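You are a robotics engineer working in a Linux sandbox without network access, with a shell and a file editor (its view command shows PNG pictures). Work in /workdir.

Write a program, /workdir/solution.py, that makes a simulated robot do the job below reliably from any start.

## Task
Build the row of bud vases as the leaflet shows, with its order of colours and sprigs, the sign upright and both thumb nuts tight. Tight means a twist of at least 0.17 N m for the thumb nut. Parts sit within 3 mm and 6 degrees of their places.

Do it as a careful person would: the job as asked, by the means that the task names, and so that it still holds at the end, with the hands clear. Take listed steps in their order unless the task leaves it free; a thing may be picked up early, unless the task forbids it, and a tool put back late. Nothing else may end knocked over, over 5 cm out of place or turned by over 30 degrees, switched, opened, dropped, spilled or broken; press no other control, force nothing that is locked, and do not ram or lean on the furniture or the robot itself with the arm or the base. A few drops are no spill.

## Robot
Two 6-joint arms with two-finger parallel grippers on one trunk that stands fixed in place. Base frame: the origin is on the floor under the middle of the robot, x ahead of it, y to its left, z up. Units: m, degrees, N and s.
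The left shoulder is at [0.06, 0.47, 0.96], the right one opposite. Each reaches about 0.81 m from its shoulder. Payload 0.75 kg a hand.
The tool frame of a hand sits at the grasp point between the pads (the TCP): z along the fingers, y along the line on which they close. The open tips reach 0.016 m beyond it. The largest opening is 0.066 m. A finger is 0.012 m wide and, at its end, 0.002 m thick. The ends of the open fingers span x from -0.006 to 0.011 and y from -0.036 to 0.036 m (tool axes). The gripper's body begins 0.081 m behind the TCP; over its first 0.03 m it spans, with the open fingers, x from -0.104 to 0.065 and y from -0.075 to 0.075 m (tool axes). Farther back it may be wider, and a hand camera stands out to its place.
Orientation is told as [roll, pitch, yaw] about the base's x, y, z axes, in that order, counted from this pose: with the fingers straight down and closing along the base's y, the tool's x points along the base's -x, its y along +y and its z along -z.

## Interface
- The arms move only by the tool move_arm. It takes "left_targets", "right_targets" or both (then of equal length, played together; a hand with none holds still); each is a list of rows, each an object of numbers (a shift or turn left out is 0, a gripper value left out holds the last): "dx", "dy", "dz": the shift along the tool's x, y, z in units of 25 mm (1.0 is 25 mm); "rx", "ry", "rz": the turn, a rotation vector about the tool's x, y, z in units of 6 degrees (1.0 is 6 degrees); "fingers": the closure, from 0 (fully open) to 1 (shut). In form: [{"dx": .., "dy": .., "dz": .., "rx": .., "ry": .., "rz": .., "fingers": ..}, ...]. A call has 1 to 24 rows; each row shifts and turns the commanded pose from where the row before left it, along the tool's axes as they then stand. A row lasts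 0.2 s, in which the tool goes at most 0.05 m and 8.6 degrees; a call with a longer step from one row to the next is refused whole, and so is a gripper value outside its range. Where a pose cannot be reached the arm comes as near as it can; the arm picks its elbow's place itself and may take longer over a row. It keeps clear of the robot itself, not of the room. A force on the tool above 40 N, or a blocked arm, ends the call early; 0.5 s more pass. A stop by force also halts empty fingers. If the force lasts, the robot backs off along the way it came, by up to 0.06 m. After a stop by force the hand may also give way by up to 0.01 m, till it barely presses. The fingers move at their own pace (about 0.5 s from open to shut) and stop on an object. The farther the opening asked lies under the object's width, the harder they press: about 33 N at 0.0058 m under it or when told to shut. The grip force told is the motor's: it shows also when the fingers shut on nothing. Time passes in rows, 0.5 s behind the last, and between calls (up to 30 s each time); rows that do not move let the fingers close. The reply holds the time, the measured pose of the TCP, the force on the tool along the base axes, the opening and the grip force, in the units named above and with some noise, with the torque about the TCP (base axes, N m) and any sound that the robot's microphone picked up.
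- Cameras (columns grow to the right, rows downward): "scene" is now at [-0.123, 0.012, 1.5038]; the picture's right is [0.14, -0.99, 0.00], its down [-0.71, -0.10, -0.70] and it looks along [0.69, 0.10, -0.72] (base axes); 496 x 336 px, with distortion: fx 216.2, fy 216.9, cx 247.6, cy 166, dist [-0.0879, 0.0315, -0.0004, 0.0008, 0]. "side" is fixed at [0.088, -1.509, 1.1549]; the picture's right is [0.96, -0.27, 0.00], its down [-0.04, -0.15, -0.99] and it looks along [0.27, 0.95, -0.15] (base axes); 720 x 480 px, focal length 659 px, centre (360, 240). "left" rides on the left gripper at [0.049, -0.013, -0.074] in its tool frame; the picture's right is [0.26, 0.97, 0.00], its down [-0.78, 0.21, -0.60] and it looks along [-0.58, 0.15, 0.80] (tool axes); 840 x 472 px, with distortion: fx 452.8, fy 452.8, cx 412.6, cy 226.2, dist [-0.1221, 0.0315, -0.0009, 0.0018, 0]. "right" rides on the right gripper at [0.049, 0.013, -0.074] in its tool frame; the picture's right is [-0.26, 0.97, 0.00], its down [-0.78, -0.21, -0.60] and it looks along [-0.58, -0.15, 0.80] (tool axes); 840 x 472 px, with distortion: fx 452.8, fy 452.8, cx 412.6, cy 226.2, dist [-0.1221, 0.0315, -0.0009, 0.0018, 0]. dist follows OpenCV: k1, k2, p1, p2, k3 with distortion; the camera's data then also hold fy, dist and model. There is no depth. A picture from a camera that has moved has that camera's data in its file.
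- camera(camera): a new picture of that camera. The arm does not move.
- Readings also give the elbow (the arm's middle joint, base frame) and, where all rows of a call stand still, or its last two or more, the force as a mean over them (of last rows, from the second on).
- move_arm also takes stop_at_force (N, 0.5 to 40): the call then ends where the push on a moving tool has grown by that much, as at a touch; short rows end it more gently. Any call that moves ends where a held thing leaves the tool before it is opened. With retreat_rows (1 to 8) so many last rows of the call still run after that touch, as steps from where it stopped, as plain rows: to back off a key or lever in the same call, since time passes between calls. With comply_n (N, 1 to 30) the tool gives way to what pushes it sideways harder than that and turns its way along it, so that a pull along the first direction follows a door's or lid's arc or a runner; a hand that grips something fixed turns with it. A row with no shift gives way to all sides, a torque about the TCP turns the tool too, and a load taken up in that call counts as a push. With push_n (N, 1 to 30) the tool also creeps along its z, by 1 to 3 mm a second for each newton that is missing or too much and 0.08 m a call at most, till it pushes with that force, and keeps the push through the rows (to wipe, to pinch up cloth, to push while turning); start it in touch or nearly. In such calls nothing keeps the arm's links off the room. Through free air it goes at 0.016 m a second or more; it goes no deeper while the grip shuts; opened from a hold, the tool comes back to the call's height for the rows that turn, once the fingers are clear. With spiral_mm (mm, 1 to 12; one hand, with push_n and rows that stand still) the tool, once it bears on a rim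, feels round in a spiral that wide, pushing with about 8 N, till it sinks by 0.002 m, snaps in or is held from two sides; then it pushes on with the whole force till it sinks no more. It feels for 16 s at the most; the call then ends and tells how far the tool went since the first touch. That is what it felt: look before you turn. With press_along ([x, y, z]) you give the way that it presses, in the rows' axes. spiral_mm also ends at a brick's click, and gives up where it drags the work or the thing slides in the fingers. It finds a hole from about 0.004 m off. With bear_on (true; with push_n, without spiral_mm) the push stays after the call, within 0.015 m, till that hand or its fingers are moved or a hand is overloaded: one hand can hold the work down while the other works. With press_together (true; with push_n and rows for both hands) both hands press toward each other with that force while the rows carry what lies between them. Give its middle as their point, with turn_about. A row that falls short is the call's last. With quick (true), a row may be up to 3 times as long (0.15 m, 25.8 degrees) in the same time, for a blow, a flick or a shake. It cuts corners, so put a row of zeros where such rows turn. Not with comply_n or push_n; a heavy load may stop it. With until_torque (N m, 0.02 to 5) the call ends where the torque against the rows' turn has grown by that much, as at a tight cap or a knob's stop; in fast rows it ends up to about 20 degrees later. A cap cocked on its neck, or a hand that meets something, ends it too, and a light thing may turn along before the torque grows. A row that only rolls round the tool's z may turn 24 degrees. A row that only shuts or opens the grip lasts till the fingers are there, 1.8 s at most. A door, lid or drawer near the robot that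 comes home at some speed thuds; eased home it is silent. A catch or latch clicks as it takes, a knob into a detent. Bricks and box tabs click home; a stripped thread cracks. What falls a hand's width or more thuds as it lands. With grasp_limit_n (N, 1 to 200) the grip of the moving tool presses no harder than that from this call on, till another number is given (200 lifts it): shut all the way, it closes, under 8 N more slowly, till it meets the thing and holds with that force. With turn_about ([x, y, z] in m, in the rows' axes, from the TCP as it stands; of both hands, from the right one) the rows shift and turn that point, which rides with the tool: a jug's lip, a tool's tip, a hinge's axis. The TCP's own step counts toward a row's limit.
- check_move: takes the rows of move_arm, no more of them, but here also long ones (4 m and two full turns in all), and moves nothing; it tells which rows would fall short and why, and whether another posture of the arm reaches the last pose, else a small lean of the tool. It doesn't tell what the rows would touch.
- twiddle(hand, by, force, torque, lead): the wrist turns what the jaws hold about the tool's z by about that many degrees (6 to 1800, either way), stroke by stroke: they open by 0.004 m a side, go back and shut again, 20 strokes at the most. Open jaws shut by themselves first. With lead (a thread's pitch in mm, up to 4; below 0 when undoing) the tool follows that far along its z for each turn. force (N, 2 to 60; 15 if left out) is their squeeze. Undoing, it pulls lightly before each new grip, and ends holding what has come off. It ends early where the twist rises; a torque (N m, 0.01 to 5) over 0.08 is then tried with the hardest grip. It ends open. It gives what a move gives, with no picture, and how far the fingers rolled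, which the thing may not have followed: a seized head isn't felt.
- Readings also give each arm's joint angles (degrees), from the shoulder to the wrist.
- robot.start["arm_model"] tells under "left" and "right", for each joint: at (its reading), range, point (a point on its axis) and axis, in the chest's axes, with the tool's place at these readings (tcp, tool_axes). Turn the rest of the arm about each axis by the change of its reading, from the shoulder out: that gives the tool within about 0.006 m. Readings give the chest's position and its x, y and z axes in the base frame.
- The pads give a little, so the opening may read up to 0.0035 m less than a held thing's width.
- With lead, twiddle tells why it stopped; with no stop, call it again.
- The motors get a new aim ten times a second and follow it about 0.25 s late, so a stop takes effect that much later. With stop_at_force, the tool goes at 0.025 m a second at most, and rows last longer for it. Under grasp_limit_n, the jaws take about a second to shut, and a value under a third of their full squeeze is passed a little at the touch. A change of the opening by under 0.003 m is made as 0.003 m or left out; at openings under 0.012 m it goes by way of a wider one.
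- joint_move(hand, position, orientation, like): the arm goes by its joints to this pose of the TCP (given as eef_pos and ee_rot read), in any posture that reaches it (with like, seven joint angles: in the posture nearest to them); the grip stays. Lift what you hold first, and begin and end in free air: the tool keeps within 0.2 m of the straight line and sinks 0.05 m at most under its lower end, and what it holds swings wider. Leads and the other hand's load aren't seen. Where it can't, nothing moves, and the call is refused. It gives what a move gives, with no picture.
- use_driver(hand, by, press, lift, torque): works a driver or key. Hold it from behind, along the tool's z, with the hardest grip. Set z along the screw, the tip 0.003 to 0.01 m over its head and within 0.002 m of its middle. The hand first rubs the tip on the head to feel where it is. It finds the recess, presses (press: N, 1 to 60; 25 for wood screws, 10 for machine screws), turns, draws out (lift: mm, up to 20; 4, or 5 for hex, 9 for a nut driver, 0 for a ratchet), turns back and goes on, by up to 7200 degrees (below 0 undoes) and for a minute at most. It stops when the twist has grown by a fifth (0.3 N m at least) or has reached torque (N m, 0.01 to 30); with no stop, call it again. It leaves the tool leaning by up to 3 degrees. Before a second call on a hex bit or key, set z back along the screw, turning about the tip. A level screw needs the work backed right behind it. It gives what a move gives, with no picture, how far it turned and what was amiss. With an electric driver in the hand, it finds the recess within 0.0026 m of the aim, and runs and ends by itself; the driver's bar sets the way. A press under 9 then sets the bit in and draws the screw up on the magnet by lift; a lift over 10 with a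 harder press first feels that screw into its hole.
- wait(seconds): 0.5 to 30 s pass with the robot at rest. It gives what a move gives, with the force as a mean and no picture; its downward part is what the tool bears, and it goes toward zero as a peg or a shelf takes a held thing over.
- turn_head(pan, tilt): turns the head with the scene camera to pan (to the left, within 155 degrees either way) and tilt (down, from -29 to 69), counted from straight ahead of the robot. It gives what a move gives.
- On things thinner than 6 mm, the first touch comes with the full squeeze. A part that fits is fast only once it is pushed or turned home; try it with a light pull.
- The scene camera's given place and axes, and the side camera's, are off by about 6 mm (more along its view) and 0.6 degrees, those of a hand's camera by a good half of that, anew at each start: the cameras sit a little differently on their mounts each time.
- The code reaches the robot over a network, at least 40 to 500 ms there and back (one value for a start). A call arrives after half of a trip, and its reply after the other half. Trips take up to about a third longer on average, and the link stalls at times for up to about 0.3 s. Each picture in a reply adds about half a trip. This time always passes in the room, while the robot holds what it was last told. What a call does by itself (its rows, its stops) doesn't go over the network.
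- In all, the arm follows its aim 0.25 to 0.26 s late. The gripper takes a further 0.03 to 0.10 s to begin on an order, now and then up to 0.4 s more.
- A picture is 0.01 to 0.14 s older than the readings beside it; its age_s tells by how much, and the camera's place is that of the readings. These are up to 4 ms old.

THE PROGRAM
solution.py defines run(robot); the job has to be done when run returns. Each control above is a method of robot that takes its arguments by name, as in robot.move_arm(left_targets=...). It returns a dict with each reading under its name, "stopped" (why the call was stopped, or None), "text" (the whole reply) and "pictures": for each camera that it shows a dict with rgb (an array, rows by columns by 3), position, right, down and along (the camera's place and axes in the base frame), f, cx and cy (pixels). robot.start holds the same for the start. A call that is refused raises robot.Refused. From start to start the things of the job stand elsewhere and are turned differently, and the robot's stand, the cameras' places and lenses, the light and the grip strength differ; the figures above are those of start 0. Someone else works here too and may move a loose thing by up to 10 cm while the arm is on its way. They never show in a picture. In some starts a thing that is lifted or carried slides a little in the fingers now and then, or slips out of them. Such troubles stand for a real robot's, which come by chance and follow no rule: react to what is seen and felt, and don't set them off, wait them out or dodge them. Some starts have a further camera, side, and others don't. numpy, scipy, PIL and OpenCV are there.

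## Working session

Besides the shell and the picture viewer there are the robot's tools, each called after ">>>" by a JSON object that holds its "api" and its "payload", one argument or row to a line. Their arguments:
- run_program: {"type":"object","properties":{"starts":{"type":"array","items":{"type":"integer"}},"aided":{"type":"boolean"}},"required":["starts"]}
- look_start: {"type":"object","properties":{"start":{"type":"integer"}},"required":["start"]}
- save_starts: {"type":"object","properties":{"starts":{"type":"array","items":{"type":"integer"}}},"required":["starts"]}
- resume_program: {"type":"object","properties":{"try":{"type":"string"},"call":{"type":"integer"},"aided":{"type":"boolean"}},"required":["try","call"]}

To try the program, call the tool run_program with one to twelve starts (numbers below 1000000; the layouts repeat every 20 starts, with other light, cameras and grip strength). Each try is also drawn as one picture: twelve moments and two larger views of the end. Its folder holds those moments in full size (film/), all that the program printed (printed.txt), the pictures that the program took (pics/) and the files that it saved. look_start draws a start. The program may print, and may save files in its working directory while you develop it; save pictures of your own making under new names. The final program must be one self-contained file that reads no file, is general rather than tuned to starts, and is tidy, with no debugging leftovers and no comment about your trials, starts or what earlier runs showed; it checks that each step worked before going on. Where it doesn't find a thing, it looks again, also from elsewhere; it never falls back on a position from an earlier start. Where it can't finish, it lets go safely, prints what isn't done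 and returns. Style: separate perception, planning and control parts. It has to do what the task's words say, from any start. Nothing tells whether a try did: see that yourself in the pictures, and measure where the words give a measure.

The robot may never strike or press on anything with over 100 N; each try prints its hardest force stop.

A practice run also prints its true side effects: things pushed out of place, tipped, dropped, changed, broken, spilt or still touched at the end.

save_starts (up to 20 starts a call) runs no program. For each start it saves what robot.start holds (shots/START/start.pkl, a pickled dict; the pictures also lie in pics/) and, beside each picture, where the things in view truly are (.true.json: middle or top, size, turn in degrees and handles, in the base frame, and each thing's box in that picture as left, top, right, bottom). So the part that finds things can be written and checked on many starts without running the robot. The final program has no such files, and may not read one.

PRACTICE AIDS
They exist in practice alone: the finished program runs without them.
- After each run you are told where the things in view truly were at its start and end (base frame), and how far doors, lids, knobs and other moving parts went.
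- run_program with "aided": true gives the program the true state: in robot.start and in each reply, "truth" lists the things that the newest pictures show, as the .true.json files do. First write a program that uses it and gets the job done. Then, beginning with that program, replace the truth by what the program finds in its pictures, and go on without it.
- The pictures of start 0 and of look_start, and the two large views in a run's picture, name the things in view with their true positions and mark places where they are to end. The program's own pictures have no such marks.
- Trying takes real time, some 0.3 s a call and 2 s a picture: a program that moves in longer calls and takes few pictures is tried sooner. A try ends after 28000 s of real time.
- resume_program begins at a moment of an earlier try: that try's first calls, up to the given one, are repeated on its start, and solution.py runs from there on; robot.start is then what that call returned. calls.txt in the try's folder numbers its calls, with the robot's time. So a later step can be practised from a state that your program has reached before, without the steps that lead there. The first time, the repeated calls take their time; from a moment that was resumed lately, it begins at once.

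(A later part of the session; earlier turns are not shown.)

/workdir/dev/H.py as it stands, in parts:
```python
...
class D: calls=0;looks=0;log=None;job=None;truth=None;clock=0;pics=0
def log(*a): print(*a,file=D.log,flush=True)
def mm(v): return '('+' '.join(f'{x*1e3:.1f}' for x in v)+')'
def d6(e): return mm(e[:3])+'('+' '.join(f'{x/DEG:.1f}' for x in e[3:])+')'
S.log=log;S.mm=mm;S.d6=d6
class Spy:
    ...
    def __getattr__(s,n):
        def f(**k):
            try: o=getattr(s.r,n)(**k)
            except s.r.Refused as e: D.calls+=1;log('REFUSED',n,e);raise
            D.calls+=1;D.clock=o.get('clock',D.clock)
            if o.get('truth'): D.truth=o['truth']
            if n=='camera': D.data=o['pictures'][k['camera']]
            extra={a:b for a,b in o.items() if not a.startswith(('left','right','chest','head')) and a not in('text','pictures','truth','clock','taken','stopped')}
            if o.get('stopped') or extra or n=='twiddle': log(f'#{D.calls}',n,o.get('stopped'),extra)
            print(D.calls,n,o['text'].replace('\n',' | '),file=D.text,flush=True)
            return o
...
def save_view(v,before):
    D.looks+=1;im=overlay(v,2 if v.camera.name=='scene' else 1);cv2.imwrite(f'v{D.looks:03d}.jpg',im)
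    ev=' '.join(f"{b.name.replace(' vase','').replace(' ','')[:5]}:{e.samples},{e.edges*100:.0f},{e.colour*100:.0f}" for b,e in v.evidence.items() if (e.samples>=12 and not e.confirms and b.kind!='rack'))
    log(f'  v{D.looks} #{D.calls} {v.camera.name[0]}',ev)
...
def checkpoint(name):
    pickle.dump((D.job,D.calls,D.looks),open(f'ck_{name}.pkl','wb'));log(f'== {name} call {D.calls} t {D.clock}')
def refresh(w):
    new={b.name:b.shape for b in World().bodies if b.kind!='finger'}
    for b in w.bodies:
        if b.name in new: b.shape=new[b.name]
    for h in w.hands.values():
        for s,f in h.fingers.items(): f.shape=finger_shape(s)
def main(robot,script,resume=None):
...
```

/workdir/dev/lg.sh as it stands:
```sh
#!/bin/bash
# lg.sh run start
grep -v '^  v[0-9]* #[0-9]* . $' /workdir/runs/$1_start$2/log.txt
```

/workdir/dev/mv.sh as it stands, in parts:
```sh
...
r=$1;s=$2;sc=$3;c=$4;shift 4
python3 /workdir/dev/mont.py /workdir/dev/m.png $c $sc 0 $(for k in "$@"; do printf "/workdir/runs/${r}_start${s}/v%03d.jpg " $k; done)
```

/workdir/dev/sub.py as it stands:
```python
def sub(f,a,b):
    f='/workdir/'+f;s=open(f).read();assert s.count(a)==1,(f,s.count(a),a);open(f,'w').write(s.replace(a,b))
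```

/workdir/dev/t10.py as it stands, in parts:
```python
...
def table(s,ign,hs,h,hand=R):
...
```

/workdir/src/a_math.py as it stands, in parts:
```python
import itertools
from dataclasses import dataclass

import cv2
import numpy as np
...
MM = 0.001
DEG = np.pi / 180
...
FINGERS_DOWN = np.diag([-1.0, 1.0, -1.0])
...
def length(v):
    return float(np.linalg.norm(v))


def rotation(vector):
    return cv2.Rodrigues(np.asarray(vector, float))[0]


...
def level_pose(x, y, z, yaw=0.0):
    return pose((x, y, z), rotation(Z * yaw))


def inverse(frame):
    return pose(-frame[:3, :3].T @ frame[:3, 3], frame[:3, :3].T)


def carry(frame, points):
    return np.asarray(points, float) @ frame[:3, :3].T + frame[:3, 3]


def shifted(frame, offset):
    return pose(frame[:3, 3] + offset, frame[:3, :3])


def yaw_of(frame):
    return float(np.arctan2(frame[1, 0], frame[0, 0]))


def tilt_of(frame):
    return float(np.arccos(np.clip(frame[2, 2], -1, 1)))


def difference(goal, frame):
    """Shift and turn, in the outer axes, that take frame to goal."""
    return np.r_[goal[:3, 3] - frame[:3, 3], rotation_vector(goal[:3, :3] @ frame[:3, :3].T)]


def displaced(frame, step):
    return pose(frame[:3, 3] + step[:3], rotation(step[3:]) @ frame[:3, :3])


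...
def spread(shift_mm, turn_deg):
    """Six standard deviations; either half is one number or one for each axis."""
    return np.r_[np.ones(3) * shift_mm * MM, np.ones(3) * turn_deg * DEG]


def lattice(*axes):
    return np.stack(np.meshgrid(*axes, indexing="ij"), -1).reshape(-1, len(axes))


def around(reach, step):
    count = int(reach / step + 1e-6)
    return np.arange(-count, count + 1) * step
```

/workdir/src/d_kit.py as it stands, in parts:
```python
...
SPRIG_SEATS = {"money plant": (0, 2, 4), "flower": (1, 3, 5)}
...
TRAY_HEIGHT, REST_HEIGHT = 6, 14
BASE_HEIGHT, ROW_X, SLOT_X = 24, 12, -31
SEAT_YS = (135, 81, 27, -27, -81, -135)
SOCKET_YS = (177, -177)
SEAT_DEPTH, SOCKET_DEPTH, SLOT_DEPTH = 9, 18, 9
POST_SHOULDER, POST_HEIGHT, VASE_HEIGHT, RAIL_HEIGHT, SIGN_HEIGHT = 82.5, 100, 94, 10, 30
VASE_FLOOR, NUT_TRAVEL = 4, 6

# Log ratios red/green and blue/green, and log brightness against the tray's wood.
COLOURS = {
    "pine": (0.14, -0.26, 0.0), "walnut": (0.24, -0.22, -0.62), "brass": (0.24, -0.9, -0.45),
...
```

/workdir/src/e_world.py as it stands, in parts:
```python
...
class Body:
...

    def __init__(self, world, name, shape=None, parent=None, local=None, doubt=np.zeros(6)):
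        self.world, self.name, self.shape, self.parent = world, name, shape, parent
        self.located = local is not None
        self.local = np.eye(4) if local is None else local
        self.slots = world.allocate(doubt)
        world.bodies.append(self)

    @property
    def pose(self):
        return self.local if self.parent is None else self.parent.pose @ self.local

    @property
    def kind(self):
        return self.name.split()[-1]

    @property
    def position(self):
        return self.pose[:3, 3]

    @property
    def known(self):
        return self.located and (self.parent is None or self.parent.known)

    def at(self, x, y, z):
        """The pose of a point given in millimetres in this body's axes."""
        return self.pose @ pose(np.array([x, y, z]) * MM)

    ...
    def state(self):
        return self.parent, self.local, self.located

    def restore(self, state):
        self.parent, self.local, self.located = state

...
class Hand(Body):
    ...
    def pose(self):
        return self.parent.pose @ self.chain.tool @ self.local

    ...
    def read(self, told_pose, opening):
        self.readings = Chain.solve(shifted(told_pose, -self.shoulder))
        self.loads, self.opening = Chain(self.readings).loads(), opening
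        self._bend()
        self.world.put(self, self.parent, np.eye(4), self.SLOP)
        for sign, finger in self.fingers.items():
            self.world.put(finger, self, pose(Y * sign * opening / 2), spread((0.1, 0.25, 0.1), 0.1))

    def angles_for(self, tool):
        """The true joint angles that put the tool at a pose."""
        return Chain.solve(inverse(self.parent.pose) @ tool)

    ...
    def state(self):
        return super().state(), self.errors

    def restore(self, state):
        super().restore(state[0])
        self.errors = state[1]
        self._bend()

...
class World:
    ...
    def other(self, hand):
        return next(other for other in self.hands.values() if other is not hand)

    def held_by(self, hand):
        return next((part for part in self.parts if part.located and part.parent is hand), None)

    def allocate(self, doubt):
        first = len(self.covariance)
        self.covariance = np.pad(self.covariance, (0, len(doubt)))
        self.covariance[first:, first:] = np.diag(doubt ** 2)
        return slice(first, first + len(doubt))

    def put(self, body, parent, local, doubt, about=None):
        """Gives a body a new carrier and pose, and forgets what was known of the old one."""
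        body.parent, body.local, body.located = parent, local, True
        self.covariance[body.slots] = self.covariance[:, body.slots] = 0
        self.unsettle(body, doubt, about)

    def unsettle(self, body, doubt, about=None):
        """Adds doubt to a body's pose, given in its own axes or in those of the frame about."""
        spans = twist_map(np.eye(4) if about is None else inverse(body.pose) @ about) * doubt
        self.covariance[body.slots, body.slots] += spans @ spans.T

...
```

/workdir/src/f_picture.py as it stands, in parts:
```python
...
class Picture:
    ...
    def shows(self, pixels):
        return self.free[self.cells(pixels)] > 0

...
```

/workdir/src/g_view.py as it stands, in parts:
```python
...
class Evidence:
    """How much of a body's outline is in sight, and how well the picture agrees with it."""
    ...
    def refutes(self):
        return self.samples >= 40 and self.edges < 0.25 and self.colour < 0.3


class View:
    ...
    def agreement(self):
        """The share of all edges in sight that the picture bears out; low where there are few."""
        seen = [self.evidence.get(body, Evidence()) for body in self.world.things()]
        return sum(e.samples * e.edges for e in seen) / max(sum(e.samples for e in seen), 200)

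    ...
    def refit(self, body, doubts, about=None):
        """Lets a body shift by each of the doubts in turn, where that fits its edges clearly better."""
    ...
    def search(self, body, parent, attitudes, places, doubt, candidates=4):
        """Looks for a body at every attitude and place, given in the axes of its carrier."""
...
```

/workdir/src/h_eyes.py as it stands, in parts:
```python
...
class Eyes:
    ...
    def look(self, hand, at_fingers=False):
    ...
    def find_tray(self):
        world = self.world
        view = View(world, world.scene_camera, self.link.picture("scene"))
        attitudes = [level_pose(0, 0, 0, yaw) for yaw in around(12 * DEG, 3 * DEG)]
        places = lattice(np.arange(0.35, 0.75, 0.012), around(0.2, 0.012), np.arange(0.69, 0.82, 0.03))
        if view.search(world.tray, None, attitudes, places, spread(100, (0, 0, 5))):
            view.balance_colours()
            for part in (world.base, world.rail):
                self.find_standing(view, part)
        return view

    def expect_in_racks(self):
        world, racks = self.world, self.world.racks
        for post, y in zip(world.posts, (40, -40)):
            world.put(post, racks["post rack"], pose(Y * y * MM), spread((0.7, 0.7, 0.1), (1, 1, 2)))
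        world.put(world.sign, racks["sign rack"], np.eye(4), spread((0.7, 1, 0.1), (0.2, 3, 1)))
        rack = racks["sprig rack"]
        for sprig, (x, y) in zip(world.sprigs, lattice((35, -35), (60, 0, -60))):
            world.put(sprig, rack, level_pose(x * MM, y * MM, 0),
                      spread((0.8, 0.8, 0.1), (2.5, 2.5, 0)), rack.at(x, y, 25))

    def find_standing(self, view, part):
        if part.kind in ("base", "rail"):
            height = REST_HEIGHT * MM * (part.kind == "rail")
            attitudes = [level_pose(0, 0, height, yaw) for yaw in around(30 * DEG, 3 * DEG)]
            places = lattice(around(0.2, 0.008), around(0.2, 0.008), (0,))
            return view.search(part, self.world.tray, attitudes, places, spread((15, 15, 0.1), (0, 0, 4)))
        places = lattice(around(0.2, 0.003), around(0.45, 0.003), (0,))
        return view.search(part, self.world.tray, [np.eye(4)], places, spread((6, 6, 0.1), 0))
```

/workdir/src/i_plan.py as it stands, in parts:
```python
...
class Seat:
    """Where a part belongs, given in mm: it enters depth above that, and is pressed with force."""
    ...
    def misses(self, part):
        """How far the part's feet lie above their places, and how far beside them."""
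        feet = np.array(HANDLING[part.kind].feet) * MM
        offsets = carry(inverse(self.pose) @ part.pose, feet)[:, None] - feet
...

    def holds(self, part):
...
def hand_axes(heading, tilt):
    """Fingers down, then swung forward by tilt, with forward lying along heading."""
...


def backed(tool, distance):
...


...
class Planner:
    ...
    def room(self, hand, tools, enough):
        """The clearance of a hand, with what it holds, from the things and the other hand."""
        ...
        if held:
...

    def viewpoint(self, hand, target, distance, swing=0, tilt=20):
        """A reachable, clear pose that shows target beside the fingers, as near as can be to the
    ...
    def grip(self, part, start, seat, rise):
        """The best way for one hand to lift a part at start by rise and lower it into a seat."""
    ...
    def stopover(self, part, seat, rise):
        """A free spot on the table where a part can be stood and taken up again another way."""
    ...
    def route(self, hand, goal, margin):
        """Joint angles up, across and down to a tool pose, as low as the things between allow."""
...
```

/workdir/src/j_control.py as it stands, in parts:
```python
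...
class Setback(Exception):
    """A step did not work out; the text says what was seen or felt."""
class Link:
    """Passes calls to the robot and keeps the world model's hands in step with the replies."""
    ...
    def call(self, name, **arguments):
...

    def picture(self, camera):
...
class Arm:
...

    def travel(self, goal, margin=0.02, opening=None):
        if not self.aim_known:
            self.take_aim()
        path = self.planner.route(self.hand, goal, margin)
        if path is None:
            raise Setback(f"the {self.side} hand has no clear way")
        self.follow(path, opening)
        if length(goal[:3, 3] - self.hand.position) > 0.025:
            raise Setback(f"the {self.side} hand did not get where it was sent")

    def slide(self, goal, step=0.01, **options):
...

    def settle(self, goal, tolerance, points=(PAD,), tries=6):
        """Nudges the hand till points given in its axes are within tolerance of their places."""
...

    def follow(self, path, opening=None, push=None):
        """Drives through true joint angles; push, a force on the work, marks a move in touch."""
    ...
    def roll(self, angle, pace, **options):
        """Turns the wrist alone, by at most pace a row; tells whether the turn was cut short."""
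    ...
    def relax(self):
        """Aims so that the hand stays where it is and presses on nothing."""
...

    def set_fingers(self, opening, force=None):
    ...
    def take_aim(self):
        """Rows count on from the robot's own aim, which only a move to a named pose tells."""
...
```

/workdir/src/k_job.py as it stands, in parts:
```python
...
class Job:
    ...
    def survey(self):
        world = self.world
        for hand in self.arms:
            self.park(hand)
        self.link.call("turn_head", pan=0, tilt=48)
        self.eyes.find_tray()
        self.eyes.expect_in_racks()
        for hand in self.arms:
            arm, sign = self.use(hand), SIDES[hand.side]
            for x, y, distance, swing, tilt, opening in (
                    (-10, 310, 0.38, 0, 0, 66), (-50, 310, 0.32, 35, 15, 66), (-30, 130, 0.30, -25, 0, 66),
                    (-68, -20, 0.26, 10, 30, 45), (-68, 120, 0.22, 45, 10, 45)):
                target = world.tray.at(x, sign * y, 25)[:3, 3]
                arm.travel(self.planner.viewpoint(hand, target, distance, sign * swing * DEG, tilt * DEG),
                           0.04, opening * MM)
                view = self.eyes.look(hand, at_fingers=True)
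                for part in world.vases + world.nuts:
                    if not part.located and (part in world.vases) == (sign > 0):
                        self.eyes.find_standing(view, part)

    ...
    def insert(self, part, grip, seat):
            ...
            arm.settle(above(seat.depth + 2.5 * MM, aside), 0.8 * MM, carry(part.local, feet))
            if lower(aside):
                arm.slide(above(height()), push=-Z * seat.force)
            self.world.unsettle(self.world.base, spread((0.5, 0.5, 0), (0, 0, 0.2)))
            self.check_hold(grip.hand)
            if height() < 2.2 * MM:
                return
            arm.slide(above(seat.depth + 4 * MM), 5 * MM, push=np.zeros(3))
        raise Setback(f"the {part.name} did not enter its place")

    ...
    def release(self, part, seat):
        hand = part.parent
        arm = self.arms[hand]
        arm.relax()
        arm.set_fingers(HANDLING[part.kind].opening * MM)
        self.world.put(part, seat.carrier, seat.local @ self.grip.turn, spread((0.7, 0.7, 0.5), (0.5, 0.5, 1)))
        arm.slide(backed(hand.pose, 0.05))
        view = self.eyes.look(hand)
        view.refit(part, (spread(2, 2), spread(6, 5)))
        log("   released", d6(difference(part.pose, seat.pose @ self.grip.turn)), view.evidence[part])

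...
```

```bash
cd /workdir; cat > /tmp/e2.py <<'E'
import sys; sys.path.insert(0,'/workdir/dev')
from sub import sub
sub('src/d_kit.py','''
# Log ratios''','''
# How each kind of part can rest on a level top: its pitch in degrees, the height of its middle
# in millimetres, and the turns about the vertical that look different.
RESTS = {
    "base": ((0, 12, range(-45, 46, 3)),),
    "rail": ((0, 5, range(-90, 90, 3)), (0, 5 + REST_HEIGHT, range(-30, 31, 3))),
    "post": ((0, 50, range(-45, 45, 15)), (90, 8.8, range(0, 360, 8))),
    "vase": ((0, 47, (0,)), (90, 19.9, range(0, 360, 10))),
    "sign": ((0, 15, range(-90, 90, 10)), (90, 2.5, range(-90, 90, 10))),
    "nut": ((0, 8, (0,)), (180, 8, (0,)), (90, 12, range(0, 360, 20))),
    "sprig": ((84, 11, range(0, 360, 4)),),
}

# Log ratios''')
s=open('/workdir/src/h_eyes.py').read()
a=s.index('    def find_standing')
s=s[:a]+'''    def find(self, view, part, upright=False):
        """Searches a picture for a part that rests on the tray or the table."""
        world, attitudes = self.world, []
        for pitch, height, turns in RESTS[part.kind]:
            if pitch == 0 or not upright:
                resting = pose(Z * height * MM, rotation(Y * pitch * DEG)) @ pose(-part.shape.middle)
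                attitudes += [level_pose(0, 0, 0, turn * DEG) @ resting for turn in turns]
        step = 0.008 if part.kind in ("base", "rail") else 0.003
        places = lattice(np.arange(-0.3, 0.2, step), around(0.55 - part.shape.size, step), (0,))
        pixels = view.pixels(carry(world.tray.pose, places + Z * part.shape.middle / 2))
        places = places[view.picture.shows(pixels)]
        if upright:
            doubt = spread((2 * step / MM, 2 * step / MM, 0.1), (0, 0, 4))
        else:
            doubt, places[:, 2] = spread(2 * step / MM, 5), world.top_under(places, part)
        return view.search(part, world.tray, attitudes, places, doubt, 4 if upright else 10)


'''
s=s.replace('self.find_standing(view, part)','self.find(view, part, upright=True)')
open('/workdir/src/h_eyes.py','w').write(s)
sub('src/e_world.py','''    def allocate(self, doubt):''','''    def top_under(self, places, part):
        """The height at which a part would rest at each place, all in the tray's axes."""
        heights = np.full(len(places), -TRAY_HEIGHT * MM)
        for body in (self.tray, self.base, self.racks["post rack"], self.racks["sprig rack"]):
            if body.known and body.shape.size > 1.1 * part.shape.size:
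                local = carry(inverse(body.pose) @ self.tray.pose, places)
                corner = body.shape.corners.max(0)
                heights[(np.abs(local[:, :2]) < corner[:2]).all(1)] = corner[2]
        return heights

    def allocate(self, doubt):''')
E
python3 /tmp/e2.py
git init -q . 2>/dev/null; mv src/k_job.py dev/old_k_job.py
cat > src/k_scout.py <<'E'
# =====================================================================================
# Skills: taking the cameras to where things can be seen
# =====================================================================================

class Scout:
    # Target on the tray in mm, distance in m, swing and tilt in degrees and opening in mm, for the
    # left hand. The postures differ enough to tell the errors of the arm's joints apart.
    SURVEY = ((-10, 310, 0.38, 0, 0, 66), (-50, 310, 0.32, 35, 15, 66), (-30, 130, 0.30, -25, 0, 66),
              (-68, -20, 0.26, 10, 30, 45), (-68, 120, 0.22, 45, 10, 45))

    def __init__(self, link, world, planner, arms):
        self.link, self.world, self.planner, self.arms = link, world, planner, arms
        self.eyes = Eyes(link, world)

    def park(self, hand):
        rest = pose(hand.shoulder + (0.26, 0.04 * SIDES[hand.side], 0.06), FINGERS_DOWN)
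        if length(rest[:3, 3] - hand.position) > 0.05:
            self.arms[hand].travel(rest, 0.04)

    def use(self, hand):
        """The arm of a hand, with the other one out of its way."""
        self.park(self.world.other(hand))
        return self.arms[hand]

    def survey(self):
        """Finds the tray and the parts on it, and calibrates both arms against them."""
        blank = self.world.state()
        for pan, shift in ((0, 0), (8, 35), (-8, -35), (15, 70)):
            self.world.restore(blank)
            for hand in self.arms:
                self.park(hand)
            self.link.call("turn_head", pan=pan, tilt=48)
            self.eyes.find_tray()
            if self.world.tray.located:
                self.eyes.expect_in_racks()
                if all(self._calibrate(hand, shift) for hand in self.arms):
                    return
        raise Setback("the pictures of the tray do not agree")

    def _calibrate(self, hand, shift):
        world, arm, sign, agreements = self.world, self.use(hand), SIDES[hand.side], []
        for x, y, distance, swing, tilt, opening in self.SURVEY:
            target = world.tray.at(x, sign * (y - shift), 25)[:3, 3]
            arm.travel(self.planner.viewpoint(hand, target, distance, sign * swing, tilt), 0.04, opening * MM)
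            view = self.eyes.look(hand, at_fingers=True)
            agreements.append(view.agreement())
            for part in (world.base, world.rail, *(world.vases if sign > 0 else world.nuts)):
                if agreements[-1] > 0.6 and (not part.located or view.evidence[part].refutes):
                    part.located = False
                    self.eyes.find(view, part, upright=True)
        log("agreements", np.round(agreements, 2))
        return np.median(agreements[-3:]) > 0.68 and agreements[-1] > 0.6

    def view(self, hand, target, distance, swing=0, tilt=20):
        self.arms[hand].travel(self.planner.viewpoint(hand, target, distance, swing, tilt), 0.03,
                               None if self.world.held_by(hand) else FULL_OPENING)
        return self.eyes.look(hand)

    def nearest_hand(self, target):
        hand = min(self.arms, key=lambda hand: length(target - hand.shoulder)
                   + bool(self.world.held_by(hand)))
        self.use(hand)
        return hand

    def require(self, view, *parts):
        """Gives up as lost the named parts that a view does not confirm, and any that it refutes."""
        lost = [part for part in self.world.parts if part in view.evidence
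                and not isinstance(part.parent, Hand) and not view.evidence[part].confirms
                and (view.evidence[part].refutes or part in parts)]
        lost = [part for part in lost if not view.refit(part, (spread(2, 2), spread(5, 6)))]
        if lost:
            log("LOST", [(part.name, view.evidence[part]) for part in lost])
            for part in lost:
                part.located = False
            raise Setback("not seen where expected: " + ", ".join(part.name for part in lost))

    def find_lost(self):
        for part in self.world.parts:
            if not part.located:
                self.find(part)

    def find(self, part):
        """Looks for a part about where it was last, then all over the tray and the table before it."""
        tray, former = self.world.tray, (part.parent, part.local)
        spots = list(carry(tray.pose, lattice((-0.14, 0.05), around(0.36, 0.18), (0,))))
        if part.parent is not None:
            last = np.r_[carry(part.pose, part.shape.middle)[:2], tray.position[2]]
            spots = [last, last] + sorted(spots, key=lambda spot: length(spot - last))
        for spot, swing in zip(spots, itertools.cycle((0, 40, -30))):
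            view = self.view(self.nearest_hand(spot), spot, 0.32, swing, 0)
            if spot is spots[0] and former[0] is not None:
                self.world.put(part, *former, spread(3, 3))
                view.fit([part])
                if view.evidence[part].convinces and self.examine(part):
                    return
                part.located = False
            if self.eyes.find(view, part) and self.examine(part):
                return
            part.located = False
        raise Setback(f"the {part.name} is nowhere to be seen")

    def examine(self, part):
        """Looks at a part closely from two sides; tells whether it is really there."""
        evidence = []
        for swing in (-30, 30):
            middle = carry(part.pose, part.shape.middle)
            self.world.unsettle(part, spread(0.5, 0.5), pose(middle))
            view = self.view(self.nearest_hand(middle), middle, 0.17 + part.shape.size / 2, swing, 10)
            evidence.append(view.evidence[part])
        log("examined", part.name, d6(difference(part.pose, np.eye(4))), evidence)
        return any(e.convinces for e in evidence) and all(e.confirms or e.samples < 25 for e in evidence)


E
cat > src/l_handler.py <<'E'
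# =====================================================================================
# Skills: picking parts up and setting them in their seats
# =====================================================================================

class Handler:
    def __init__(self, scout):
        self.scout, self.world, self.planner, self.eyes = scout, scout.world, scout.planner, scout.eyes
        self.grip, self.seat = None, None

    @property
    def arm(self):
        return self.scout.arms[self.grip.hand]

    def place(self, part, seat):
        if isinstance(part.parent, Hand) or not seat.holds(part):
            self.bring(part, seat)
            self.release(part)

    def bring(self, part, seat):
        """Takes a part into a seat, by way of the table where no one grip will do, and holds on."""
        for _ in range(3):
            if not isinstance(part.parent, Hand):
                self._fetch(part, seat)
            self._insert(part)
            if self.seat is seat:
                return
            self.release(part)
        raise Setback(f"the {part.name} cannot be taken to its place")

    def release(self, part):
        arm, seat = self.arm, self.seat
        self.let_go(part)
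        arm.slide(backed(arm.hand.pose, APPROACH))
        if part.kind == "sprig":
            self.world.unsettle(part, spread((2, 2, 0), (5, 5, 0)), part.at(0, 0, 60))
        view = self.eyes.look(arm.hand)
        view.refit(part, (spread(2, 2), spread(6, 5)))
        log("   released", d6(difference(part.pose, seat.pose @ self.grip.turn)), view.evidence[part])
        if part.kind == "sprig" or not (view.evidence[part].confirms and seat.holds(part)):
            self.scout.require(self._second_view(), part)
            log("   second", d6(difference(part.pose, seat.pose @ self.grip.turn)))
        if not seat.holds(part):
            raise Setback(f"the {part.name} did not stay in its place")

    def let_go(self, part):
        self.arm.relax()
        self.arm.set_fingers(HANDLING[part.kind].opening * MM)
        self.world.put(part, self.seat.carrier, self.seat.local @ self.grip.turn,
                       spread((0.7, 0.7, 0.5), (0.5, 2 if part.kind == "sign" else 0.5, 1)))

    def recover(self):
        """After a setback: notes what has left the fingers, and raises the hands clear."""
        for hand, arm in self.scout.arms.items():
            part = self.world.held_by(hand)
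            if part and not self._feels(part):
                self.world.put(part, self.world.tray, inverse(self.world.tray.pose) @ part.pose, np.zeros(6))
                part.located, part = False, None
            if not part and hand.opening < 0.012:
                arm.set_fingers(0.014)
            if self.planner.room(hand, [hand.pose], 0.01) < 0.01:
                arm.slide(shifted(hand.pose, Z * self.planner.rise(part)) if part
                          else backed(hand.pose, APPROACH))

    def _fetch(self, part, seat):
        rise = self.planner.rise(part)
        self.seat, self.grip = seat, self.planner.grip(part, part.pose, seat, rise)
        if self.grip is None:
            self.seat, self.grip = self.planner.stopover(part, seat, rise)
        if self.grip is None:
            part.located = False
            raise Setback(f"there is no way to grip the {part.name}")
        handling, hand = HANDLING[part.kind], self.grip.hand
        log(part.name, hand.side, "tilt", round(180 - tilt_of(self.grip.tool) / DEG), mm(part.position))
        arm = self.scout.use(hand)
        arm.travel(backed(part.pose @ self.grip.tool, APPROACH), opening=max(handling.opening, 40) * MM)
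        self.scout.require(self.eyes.look(hand), part)
        if handling.opening < 20:
            arm.set_fingers(handling.opening * MM)
            arm.slide(backed(part.pose @ self.grip.tool, 0.015))
        arm.slide(part.pose @ self.grip.tool)
        self.scout.require(self.eyes.look(hand))
        arm.settle(part.pose @ self.grip.tool, 0.9 * MM)
        arm.set_fingers(handling.shut * MM, handling.force)
        if not self._feels(part):
            log("   opening", hand.opening)
            arm.set_fingers(max(handling.opening * MM, hand.opening + 0.008))
            part.located = False
            raise Setback(f"the fingers did not close on the {part.name}")
        self.world.put(part, hand, inverse(hand.pose) @ part.pose, spread(0.7, (0.7, 1, 1.5)),
                       hand.pose @ pose(PAD))
        self._check_hold(part)
        upward = part.pose[:3, 2] if tilt_of(part.pose) < 10 * DEG else Z
        arm.slide(shifted(hand.pose, upward * rise), 0.006)
        self._check_hold(part)

    def _feels(self, part):
        handling, opening = HANDLING[part.kind], self.grip.hand.opening / MM
        return max(handling.shut + 0.5, handling.width - 4) < opening < handling.width + 2.5

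    def _check_hold(self, part, view=None):
        """Sees how a part lies in the fingers now."""
        hand = part.parent
        if not self._feels(part):
            raise Setback(f"the {part.name} has left the fingers")
        pad = hand.pose @ pose(PAD)
        self.world.unsettle(part, spread(0.2, 0.2), pad)
        view = view or self.eyes.look(hand)
        view.refit(part, (spread((2, 0.3, 2), (1, 3, 1)), spread((6, 0.5, 6), (2, 10, 2))), pad)
        log("   hold", hand.opening, d6(difference(part.local @ self.grip.tool @ pose(PAD), pose(PAD))), ev(view, part, self.seat.carrier))
        return view

    def _second_view(self):
        """The seat's mouth as the other hand sees it."""
        hand = self.grip.hand
        mouth = self.seat.pose[:3, 3] + Z * (self.seat.depth + 0.01)
        return self.scout.view(self.world.other(hand), mouth, 0.24, 0, 25)

    def _check_aim(self, part):
        """Makes sure of both the held part and its seat, if need be with the other hand's camera."""
        carrier, view = self.seat.carrier, self._check_hold(part)
        seen = view.evidence[carrier].confirms or carrier is self.world.tray
        if part.kind == "sprig" or not (seen and view.evidence[part].confirms):
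            self.world.unsettle(part, spread(0.3, (0.5, 1.5, 0.5)), part.parent.pose @ pose(PAD))
            view = self._check_hold(part, self._second_view())
        self.scout.require(view, *([] if seen else [carrier]))

    def _insert(self, part):
        arm, seat, feet = self.arm, self.seat, np.array(HANDLING[part.kind].feet) * MM
        self.scout.use(arm.hand).travel(self._above(part, seat.depth + HOVER))
        self._check_aim(part)
        for attempt in range(8):
            aside = rotation(Z * attempt * 2.4) @ X * 0.5 * MM * np.sqrt(max(attempt - 1, 0))
            arm.settle(self._above(part, seat.depth + 2.5 * MM, aside), max(0.8 * MM, seat.slack / 8),
                       carry(part.local, feet))
            if self._lower(part, aside):
                arm.slide(self._above(part, seat.misses(part)[0]), push=-Z * seat.force)
            self.world.unsettle(self.world.base, spread((0.5, 0.5, 0), (0, 0, 0.2)))
            self._check_hold(part)
            log("   in", mm(seat.misses(part)))
            if seat.holds(part) and seat.misses(part)[0] < seat.slack:
                return
            arm.slide(self._above(part, seat.depth + 6 * MM), 5 * MM, push=np.zeros(3))
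            self._check_aim(part)
        raise Setback(f"the {part.name} did not enter its place")

    def _above(self, part, height, aside=0):
        """The tool pose that has a held part so far above its place."""
        return shifted(self.seat.pose @ self.grip.turn, Z * height + aside) @ inverse(part.local)

    def _lower(self, part, aside):
        """Goes down in short strides, and wiggles where the part catches; tells if it got home."""
        seat, stalls = self.seat, 0
        while (height := seat.misses(part)[0]) > 1.8 * MM and stalls < 2:
            log("   at", mm(seat.misses(part)))
            stride = 5.5 * MM if not 12 * MM < height < seat.depth - 12 * MM else min(0.03, height - 7 * MM)
            goal = max(height - stride, -MM)
            self.arm.slide(self._above(part, goal, aside), stride / 2.5, push=np.zeros(3))
            if seat.misses(part)[0] > max(goal + 2 * MM + stride / 10, 1.8 * MM):
                log("   wiggle", mm(seat.misses(part)))
                self.wiggle(part, aside, (1.3 + 0.7 * stalls) * MM, min(2 + stalls, seat.force))
            stalls = stalls + 1 if seat.misses(part)[0] > height - MM else 0
        return stalls < 2

    def wiggle(self, part, aside, radius, force):
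        tool = self._above(part, self.seat.misses(part)[0] - MM, aside)
        path, reach = [], np.abs(HANDLING[part.kind].feet).max() * MM
        for angle in np.linspace(0, 4 * np.pi, 13)[1:]:
            turn = 0.7 * np.sin(1.5 * angle) / reach if reach else 0
            step = np.array([np.cos(angle), np.sin(angle), 0, 0, 0, turn]) * np.sin(angle / 4) * radius
            path.append(self.arm.hand.angles_for(displaced(tool, step)))
        self.arm.follow(path, push=-Z * force)


E
cat > src/m_nuts.py <<'E'
# =====================================================================================
# Skills: running a thumb nut down its stud
# =====================================================================================

class NutTurner:
    SWING = 165 * DEG     # of the wrist, to either side
    NEEDED_TWIST = 0.17   # N m
    WANTED_TWIST = 0.26

    def __init__(self, handler, nut, post):
        self.handler, self.scout, self.world = handler, handler.scout, handler.world
        self.nut, self.post, self.arm, self.friction = nut, post, None, 0.15
        self.home = Seat(post, (0, 0, POST_SHOULDER + RAIL_HEIGHT), NUT_TRAVEL, 0)
        self.stud = Seat(post, (0, 0, POST_SHOULDER + RAIL_HEIGHT + NUT_TRAVEL), 1.5, 2)

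    def start(self):
        """Sets the nut on the stud and gives it the first few turns."""
        if self.nut.parent is self.post:
            self._approach()
        else:
            self.handler.bring(self.nut, self.stud)
            self.arm = self.handler.arm
            self.handler.wiggle(self.nut, 0, 1.3 * MM, 2)
            log("   on stud", mm(self.stud.misses(self.nut)))
            self._turn()
            self.handler.let_go(self.nut)
        for _ in range(3):
            self._stroke()
        if self._withdraw() > NUT_TRAVEL * MM - MM:
            raise Setback("the nut has not taken the thread")

    def tighten(self):
        self._approach()
        twist = next(filter(None, (self._stroke() for _ in range(8))), 0)
        gap = self._withdraw()
        if twist < 1.15 * self.NEEDED_TWIST or gap > 2 * MM:
            raise Setback(f"the nut took {twist:.2f} N m, {gap / MM:.1f} mm above the rail")
        print(f"nut tightened to {twist:.2f} N m")

    def _approach(self):
        hand = self.scout.nearest_hand(self.nut.position)
        self.arm, outward = self.scout.arms[hand], self.nut.position - hand.shoulder
        heading = np.arctan2(outward[1], outward[0])
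        self.arm.travel(backed(self._tool(heading), APPROACH), opening=HANDLING["nut"].opening * MM)
        self.scout.require(self._look(), self.nut)
        self.arm.slide(self._tool(heading))

    def _withdraw(self):
        """Leaves the nut, and tells how far it is from its home."""
        hand = self.arm.hand
        self.arm.roll(-hand.readings[5], 23.5 * DEG)
        self._look()
        self.arm.slide(backed(hand.pose, APPROACH))
        self.scout.require(self.scout.eyes.look(hand), self.nut)
        log("   gap", mm(self.home.misses(self.nut)))
        return self.home.misses(self.nut)[0]

    def _tool(self, heading):
        handling = HANDLING["nut"]
        spot = self.nut.at(*handling.spots[0])[:3, 3]
        return pose(spot, hand_axes(heading, 0)) @ pose(-np.array(handling.pad) * MM)

    def _look(self):
        world = self.world
        world.unsettle(self.nut, spread((0.1, 0.1, 1), 0))
        world.unsettle(self.post, spread((0.3, 0.3, 0), 0.3))
        world.unsettle(world.rail, spread((1, 1, 0), (0, 0, 0.3)))
        world.unsettle(world.base, spread((0.5, 0.5, 0), (0, 0, 0.1)))
        return self.scout.eyes.look(self.arm.hand)

    def _stroke(self):
        """One swing of the wrist; tells the twist that the nut took, if it came to its stop."""
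        arm, hand, handling = self.arm, self.arm.hand, HANDLING["nut"]
        arm.roll(-self.SWING - hand.readings[5], 23.5 * DEG)
        self.friction = max(0.12, -arm.twist)
        log("   friction", arm.twist)
        view = self._look()
        arm.settle(self._tool(yaw_of(hand.pose) + np.pi), 0.8 * MM)
        arm.set_fingers(0, handling.force)
        log("   stroke", mm(self.home.misses(self.nut)), mm(carry(inverse(hand.pose), self.nut.position)), hand.opening, ev(view, self.nut))
        try:
            if abs(hand.opening / MM - handling.width + 1) > 3.5:
                raise Setback("the fingers did not close on the nut")
            return self._twist_tight() if self._turn() else 0
        finally:
            arm.set_fingers(handling.opening * MM)

    def _turn(self):
        """Turns slowly to the end of the wrist's swing; tells whether the nut stopped it first."""
        while (rest := self.SWING - self.arm.hand.readings[5]) > 10 * DEG:
            stopped = self.arm.roll(min(rest, 112 * DEG), 4.8 * DEG, until_torque=0.1)
            log("      turn", stopped, self.arm.twist, round(self.arm.hand.readings[5] / DEG), self.arm.hand.opening)
            if stopped or self.arm.twist > self.friction + 0.15:
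                return True
        return False

    def _twist_tight(self):
        twists = [0.0]
        self.arm.set_fingers(0, 60)
        while len(twists) < 10 and twists[-1] < self.WANTED_TWIST:
            self.arm.roll(0.8 * DEG, DEG)
            twists.append(self.arm.twist - self.friction)
        log("      twists", np.round(twists, 2), self.arm.hand.opening)
        return max(twists) if max(twists) > self.NEEDED_TWIST else 0


E
cat > src/n_job.py <<'E'
# =====================================================================================
# The job
# =====================================================================================

class Job:
    ATTEMPTS = 5

    def __init__(self, robot):
        self.world = world = World()
        link, planner = Link(robot, world), Planner(world)
        arms = {hand: Arm(link, planner, hand) for hand in world.hands.values()}
        self.scout = Scout(link, world, planner, arms)
        self.handler = Handler(self.scout)
        self.steps = [("find the kit", self.scout.survey), *self._leaflet()]

    def _leaflet(self):
        """The leaflet's steps in their order, each with a text and an action."""
        world, base = self.world, self.world.base

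        def step(text, part, *seat, **options):
            return text, partial(self.handler.place, part, Seat(*seat, **options))

        for side, post, y in zip(SIDES, world.posts, SOCKET_YS):
            yield step(f"set the {side} post", post, base, (ROW_X, y, BASE_HEIGHT - SOCKET_DEPTH),
                       SOCKET_DEPTH, 8)
        for vase, y in zip(world.vases, SEAT_YS):
            yield step(f"set the {vase.name}", vase, base, (ROW_X, y, BASE_HEIGHT - SEAT_DEPTH),
                       SEAT_DEPTH, 4)
        yield step("set the sign", world.sign, base, (SLOT_X, 0, BASE_HEIGHT - SLOT_DEPTH),
                   SLOT_DEPTH, 5, lean=-4)
        yield step("lay the rail", world.rail, base, (ROW_X, 0, BASE_HEIGHT - SOCKET_DEPTH + POST_SHOULDER),
                   VASE_HEIGHT - SEAT_DEPTH + SOCKET_DEPTH - POST_SHOULDER, 5)
        left, right = (NutTurner(self.handler, nut, post) for nut, post in zip(world.nuts, world.posts))
        yield from (("start the left nut", left.start), ("start the right nut", right.start),
                    ("tighten the right nut", right.tighten), ("tighten the left nut", left.tighten))
        for sprig, k in zip(world.sprigs, itertools.chain(*SPRIG_SEATS.values())):
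            yield step(f"put a {sprig.name} in the {world.vases[k].name}", sprig, world.vases[k],
                       (0, 0, VASE_FLOOR), VASE_HEIGHT - VASE_FLOOR, 0.5, slack=16)

    def run(self):
        try:
            while self.steps:
                self._carry_out(*self.steps[0])
                del self.steps[0]
                checkpoint(f"s{len(self.steps)}")
        except Setback:
            print("NOT DONE:", "; ".join(text for text, _ in self.steps))
        for hand in self.scout.arms:
            self.scout.park(hand)

    def _carry_out(self, text, action):
        for attempt in range(self.ATTEMPTS):
            try:
                if attempt:
                    self.handler.recover()
                if self.world.tray.located:
                    self.scout.find_lost()
                return action()
            except Setback as setback:
                print(f"{text}: {setback}")
                log("SETBACK", text, setback, D.calls)
                checkpoint(f"x{D.calls}")
        raise Setback(text)


def run(robot):
    Job(robot).run()
E
cat > /tmp/e3.py <<'E'
import sys; sys.path.insert(0,'/workdir/dev')
from sub import sub
sub('src/a_math.py','from dataclasses import dataclass\n','from dataclasses import dataclass\nfrom functools import partial\n')
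sub('src/h_eyes.py','lattice((35, -35), (60, 0, -60))','lattice((35, -35), (-60, 0, 60))')
sub('src/j_control.py','''    def travel(self, goal, margin=0.02, opening=None):
        if not self.aim_known:
            self.take_aim()
        path = self.planner.route(self.hand, goal, margin)
''','''    @property
    def twist(self):
        """The torque with which the wrist turns forward, its own friction included."""
        return -float(self.link.readings[f"{self.side}_wrist_torque"] @ self.hand.pose[:3, 2])

    def travel(self, goal, margin=0.02, opening=None):
        if not self.aim_known:
            self.take_aim()
        path = None if goal is None else self.planner.route(self.hand, goal, margin)
''')
sub('dev/H.py','S.log=log;','''def ev(v,*ps): return ' '.join(f'{p.kind}:{e.samples},{e.edges*100:.0f},{e.colour*100:.0f}' for p in ps for e in [v.evidence.get(p,Evidence())])
S.ev=ev;S.D=D;S.log=log;''')
sub('dev/H.py','def refresh(w):','S.checkpoint=checkpoint\ndef refresh(w):')
sub('dev/H.py',"if (e.samples>=12 and not e.confirms and b.kind!='rack')","if (e.samples>=25 and not e.confirms and b.kind!='rack')")
sub('dev/H.py',"log(f'#{D.calls}',n,o.get('stopped'),extra)","log(f'#{D.calls}',n,o.get('stopped'),{a:b for a,b in extra.items() if not a.startswith('stopped')})")
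E
python3 /tmp/e3.py
cat > solution.py <<'E'
import sys; sys.path.insert(0,'/workdir/dev')
from H import *
def script(o):
    w=o.world;w.sprigs[:]=[w.sprigs[i] for i in (2,1,0,5,4,3)]
    j=Job.__new__(Job);j.world=w;j.link=o.link;j.arms=o.arms;j.scout=Scout(o.link,w,o.planner,o.arms);j.handler=Handler(j.scout);j.steps=list(j._leaflet())[-6:];D.job=j
    Job.ATTEMPTS=1
    j.run()
def run(robot): main(robot,script,('014','railed'))
E
python3 -c "import solution"
```

```text
(no output)
```

>>> {"api": "resume_program", "payload": {
  "try": "014_start3",
  "call": 414
}}

```text
start 3: the program ran to its end; ended at 1497 s after 244 calls; force stops 0; side effects: none; picture: runs/019_start3/film.png
truly, at the start (base frame, m): vase stand base middle [0.457, 0.022, 0.761], turned -90.0 degrees; square post middle [0.492, -0.243, 0.799], turned -90.0 degrees; square post middle [0.492, -0.323, 0.799], turned -90.0 degrees; red bud vase middle [0.582, 0.277, 0.796], turned -90.0 degrees; money plant sprig middle [0.656, -0.235, 0.835], turned -90.0 degrees; orange bud vase middle [0.497, 0.277, 0.796], turned -40.0 degrees; yellow silk flower middle [0.58, -0.231, 0.824], turned -90.0 degrees; white bud vase middle [0.582, 0.342, 0.796], turned 10.0 degrees; money plant sprig middle [0.656, -0.295, 0.835], turned -90.0 degrees; green bud vase middle [0.497, 0.407, 0.796], turned 60.0 degrees; yellow silk flower middle [0.58, -0.291, 0.824], turned -90.0 degrees; blue bud vase middle [0.582, 0.407, 0.796], turned 110.0 degrees; money plant sprig middle [0.656, -0.355, 0.835], turned -90.0 degrees; purple bud vase middle [0.497, 0.342, 0.796], turned 160.0 degrees; yellow silk flower middle [0.58, -0.351, 0.824], turned -90.0 degrees; neck rail middle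 [0.587, 0.022, 0.768], turned -90.0 degrees
truly, at the end (base frame, m): vase stand base middle [0.458, 0.022, 0.761], turned -90.0 degrees; square post middle [0.469, 0.199, 0.805], turned 90.0 degrees; square post middle [0.47, -0.155, 0.805], turned -90.0 degrees; red bud vase middle [0.469, 0.158, 0.811], turned -131.0 degrees; money plant sprig middle [0.47, -0.062, 0.856], turned -163.0 degrees; orange bud vase middle [0.47, 0.104, 0.811], turned -57.0 degrees; yellow silk flower middle [0.472, -0.11, 0.845], turned -93.0 degrees; white bud vase middle [0.47, 0.049, 0.811], turned -36.0 degrees; money plant sprig middle [0.47, 0.046, 0.856], turned -154.0 degrees; green bud vase middle [0.47, -0.005, 0.811], turned 51.0 degrees; yellow silk flower middle [0.473, -0.005, 0.845], turned -159.0 degrees; blue bud vase middle [0.471, -0.059, 0.811], turned 82.0 degrees; money plant sprig middle [0.469, 0.152, 0.856], turned -131.0 degrees; purple bud vase middle [0.47, -0.112, 0.811], turned -172.0 degrees; yellow silk flower middle [0.47, 0.107, 0.845], turned -165.0 degrees; neck rail middle [0.471, 0.023, 0.843], turned -90.0 degrees
```

```bash
cd /workdir; dev/lg.sh 019 3 | cut -c1-200
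```

```text
money plant sprig right tilt 68 (653.4 -357.0 747.7)
   hold 0.0036 (0.5 -0.3 -0.2)(0.3 -0.2 -0.0) sprig:63,83,48 vase:15,74,71
   hold 0.0036 (0.5 -0.3 -0.1)(0.3 -0.2 -0.1) sprig:63,87,50 vase:2,4,50
   hold 0.0036 (0.5 -0.3 -0.1)(0.3 -0.3 -0.1) sprig:63,90,61 vase:0,0,50
   hold 0.0036 (0.6 -0.3 -0.3)(0.3 0.5 -0.1) sprig:90,84,87 vase:54,73,65
   at (92.3 0.6)
   at (86.3 0.5)
   at (81.4 0.4)
   at (73.1 1.0)
   at (43.9 0.3)
   at (14.0 0.1)
   at (7.2 0.9)
   hold 0.0036 (0.6 -0.3 -0.3)(0.4 0.5 -0.2) sprig:26,83,41 vase:16,68,50
   in (1.3 2.0)
   released (1.5 1.3 -0.0)(3.1 -0.9 -0.0) Evidence(samples=56, edges=0.8477859312982927, colour=0.8078368299066635)
   second (-2.4 -1.0 -0.2)(0.7 3.2 0.1)
== s5 call 454 t 976.4
money plant sprig right tilt 45 (652.0 -296.9 748.1)
  v93 #460 r base:29,47,11
  v94 #464 r base:89,40,14
  v95 #468 r base:91,45,13
   hold 0.0036 (-0.1 0.2 1.2)(0.2 -0.0 -0.3) sprig:72,88,67 vase:20,89,26
   hold 0.0036 (-0.1 0.1 1.3)(0.3 -0.0 -0.6) sprig:74,82,91 vase:15,56,23
   hold 0.0036 (-0.2 0.1 1.3)(0.3 -0.1 -0.6) sprig:74,90,70 vase:0,0,50
   hold 0.0036 (-1.4 0.1 2.6)(0.3 1.6 -0.6) sprig:98,84,89 vase:61,81,63
   at (93.5 0.8)
   at (84.8 2.3)
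   at (79.5 1.2)
   at (74.1 0.7)
   at (43.5 0.7)
   at (14.4 0.9)
   at (6.3 0.9)
   hold 0.0036 (-1.4 -0.0 2.7)(0.3 1.6 -0.6) sprig:31,87,50 vase:43,83,50
   in (0.1 1.1)
   released (2.0 1.0 -0.0)(1.9 -2.2 0.0) Evidence(samples=53, edges=0.8912797034730625, colour=0.8675144790307288)
   second (-1.0 -0.4 -0.2)(-0.5 2.7 0.0)
== s4 call 493 t 1074.3
money plant sprig right tilt 45 (651.5 -237.2 748.2)
   hold 0.0033 (-0.2 0.4 2.4)(0.0 -0.0 -0.0) sprig:73,86,90 vase:0,0,50
   hold 0.0033 (-0.3 0.2 2.5)(0.1 -0.1 -0.2) sprig:73,82,93 vase:0,0,50
   hold 0.0033 (-0.4 0.1 2.5)(0.1 -0.3 -0.2) sprig:75,85,74 vase:0,0,50
   hold 0.0033 (-1.5 0.2 3.9)(0.3 1.7 -0.3) sprig:90,86,89 vase:57,83,68
   at (93.2 1.0)
   at (86.4 1.7)
   at (79.2 2.1)
   at (71.4 2.0)
   at (40.2 2.1)
   at (8.7 1.6)
   at (1.9 2.0)
   hold 0.0033 (-1.6 0.1 3.9)(0.2 1.7 -0.3) sprig:37,81,50 vase:45,82,50
   in (2.9 1.8)
   released (1.4 3.1 -0.0)(2.9 -1.9 0.0) Evidence(samples=52, edges=0.7957796410575094, colour=0.8878278431366852)
   second (-2.4 2.8 -0.1)(2.2 3.7 0.1)
== s3 call 534 t 1175.5
flower sprig right tilt 60 (582.9 -357.7 748.2)
   hold 0.0036 (-0.2 -0.3 0.1)(-0.1 0.1 -0.4) sprig:61,89,57 vase:8,75,57
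   hold 0.0036 (-0.2 -0.3 0.2)(-0.0 0.1 -0.5) sprig:61,87,57 vase:20,64,53
   hold 0.0036 (-0.3 -0.2 0.2)(-0.1 0.1 -0.5) sprig:61,90,63 vase:0,0,50
   hold 0.0036 (-0.3 -0.2 0.3)(-0.0 1.4 -0.5) sprig:112,85,80 vase:47,80,68
   at (94.2 0.9)
   at (88.7 0.6)
   at (81.7 1.0)
   at (73.6 1.1)
   at (42.5 1.0)
   at (11.0 0.3)
   at (4.1 0.6)
   hold 0.0036 (-0.3 -0.2 0.3)(-0.0 1.4 -0.5) sprig:22,82,48 vase:42,75,50
   in (2.0 0.3)
   released (2.5 3.0 -0.0)(0.7 -4.0 0.0) Evidence(samples=72, edges=0.8346695008023102, colour=0.6876020188332559)
   second (-0.7 2.3 -0.2)(-0.6 0.4 -0.0)
== s2 call 576 t 1280.4
flower sprig right tilt 45 (582.8 -297.7 748.3)
   hold 0.0036 (0.1 0.4 1.9)(-0.3 0.2 -0.9) sprig:75,86,74 vase:25,74,50
   hold 0.0036 (0.1 0.3 2.0)(-0.3 0.1 -1.0) sprig:74,82,78 vase:33,66,50
   hold 0.0036 (0.0 0.2 2.0)(-0.2 0.1 -1.1) sprig:74,87,67 vase:0,0,50
   hold 0.0036 (-1.0 0.3 3.1)(-0.1 1.5 -1.2) sprig:82,87,75 vase:46,78,68
   at (92.9 1.2)
   at (88.9 1.2)
   at (82.9 1.1)
   wiggle (80.3 1.3)
   at (78.2 0.7)
   at (72.8 1.7)
   at (44.4 1.7)
   at (16.3 1.7)
   at (7.5 2.3)
   hold 0.0036 (-1.7 -0.2 3.5)(0.2 0.5 -1.4) sprig:23,85,41 vase:44,81,50
   in (2.4 2.4)
   released (1.4 -0.6 -0.0)(-0.7 -1.7 0.0) Evidence(samples=68, edges=0.71372446336471, colour=0.6281695379185084)
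   second (-1.6 -0.4 -0.1)(-0.8 2.9 -0.0)
== s1 call 619 t 1387.8
flower sprig right tilt 45 (582.6 -237.5 748.1)
   hold 0.0036 (-1.1 0.3 0.7)(0.2 -0.0 -0.2) sprig:75,85,69 vase:27,80,41
   hold 0.0036 (-1.1 0.2 0.7)(0.2 -0.1 -0.2) sprig:73,84,74 vase:15,89,50
   hold 0.0036 (-1.2 0.1 0.8)(0.2 -0.2 -0.2) sprig:73,88,70 vase:0,0,50
   hold 0.0036 (-2.5 -0.4 2.1)(0.1 1.6 0.2) sprig:106,86,87 vase:55,81,63
   at (92.5 0.4)
   at (86.1 0.8)
   at (79.6 1.2)
   at (73.2 2.0)
   at (42.9 0.8)
   at (12.9 1.9)
   at (6.3 0.7)
   hold 0.0036 (-2.5 -0.3 2.2)(0.1 1.6 0.2) sprig:25,85,34 vase:44,85,50
   in (4.7 3.0)
   released (0.9 1.3 -0.0)(1.6 -0.8 0.0) Evidence(samples=71, edges=0.8252378682106287, colour=0.5911972583586133)
   second (-0.4 -2.0 -0.1)(-3.3 1.0 -0.0)
== s0 call 654 t 1475.3
end call 658 t 1496.4
```

View /workdir/runs/019_start3/film.png

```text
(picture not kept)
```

```bash
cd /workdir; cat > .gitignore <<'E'
runs
shots
pics
start0
*.png
*.pkl
__pycache__
E
git add -A >/dev/null 2>&1; git -c user.name=a -c user.email=a@b commit -qm "sprigs work" ; git log --oneline | head -2
```

```text
bash: git: command not found
bash: git: command not found
```

```bash
cd /workdir; rm -f .gitignore; sed -i 's/VASE_FLOOR, NUT_TRAVEL = 4, 6/VASE_FLOOR, NUT_TRAVEL = 6, 6/' src/d_kit.py; sed -i 's/\[-6:\]/[-10:-6]/' solution.py; mkdir -p dev/snap; cp -r src dev/snap/019; python3 -c "import solution"
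```

```text
(no output)
```

>>> {"api": "resume_program", "payload": {
  "try": "014_start3",
  "call": 414
}}

```text
start 3: the program ran to its end; ended at 949 s after 26 calls; force stops 0; side effects: none; picture: runs/020_start3/film.png
truly, at the start (base frame, m): vase stand base middle [0.457, 0.022, 0.761], turned -90.0 degrees; square post middle [0.492, -0.243, 0.799], turned -90.0 degrees; square post middle [0.492, -0.323, 0.799], turned -90.0 degrees; red bud vase middle [0.582, 0.277, 0.796], turned -90.0 degrees; money plant sprig middle [0.656, -0.235, 0.835], turned -90.0 degrees; orange bud vase middle [0.497, 0.277, 0.796], turned -40.0 degrees; yellow silk flower middle [0.58, -0.231, 0.824], turned -90.0 degrees; white bud vase middle [0.582, 0.342, 0.796], turned 10.0 degrees; money plant sprig middle [0.656, -0.295, 0.835], turned -90.0 degrees; green bud vase middle [0.497, 0.407, 0.796], turned 60.0 degrees; yellow silk flower middle [0.58, -0.291, 0.824], turned -90.0 degrees; blue bud vase middle [0.582, 0.407, 0.796], turned 110.0 degrees; money plant sprig middle [0.656, -0.355, 0.835], turned -90.0 degrees; purple bud vase middle [0.497, 0.342, 0.796], turned 160.0 degrees; yellow silk flower middle [0.58, -0.351, 0.824], turned -90.0 degrees; neck rail middle [0.587, 0.022, 0.768], turned -90.0 degrees
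truly, at the end (base frame, m): vase stand base middle [0.458, 0.022, 0.761], turned -90.0 degrees; square post middle [0.469, 0.199, 0.805], turned 90.0 degrees; square post middle [0.47, -0.155, 0.805], turned -90.0 degrees; red bud vase middle [0.469, 0.158, 0.811], turned -131.0 degrees; money plant sprig middle [0.656, -0.235, 0.835], turned -90.0 degrees; orange bud vase middle [0.47, 0.104, 0.811], turned -57.0 degrees; yellow silk flower middle [0.58, -0.23, 0.824], turned -90.0 degrees; white bud vase middle [0.47, 0.049, 0.811], turned -36.0 degrees; money plant sprig middle [0.656, -0.295, 0.835], turned -90.0 degrees; green bud vase middle [0.47, -0.005, 0.811], turned 51.0 degrees; yellow silk flower middle [0.58, -0.29, 0.824], turned -90.0 degrees; blue bud vase middle [0.471, -0.059, 0.811], turned 82.0 degrees; money plant sprig middle [0.656, -0.355, 0.835], turned -90.0 degrees; purple bud vase middle [0.47, -0.112, 0.811], turned -172.0 degrees; yellow silk flower middle [0.58, -0.35, 0.824], turned -90.0 degrees; neck rail middle [0.471, 0.023, 0.843], turned -90.0 degrees
start the left nut: there is no way to grip the nut
NOT DONE: start the left nut; start the right nut; tighten the right nut; tighten the left nut
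```

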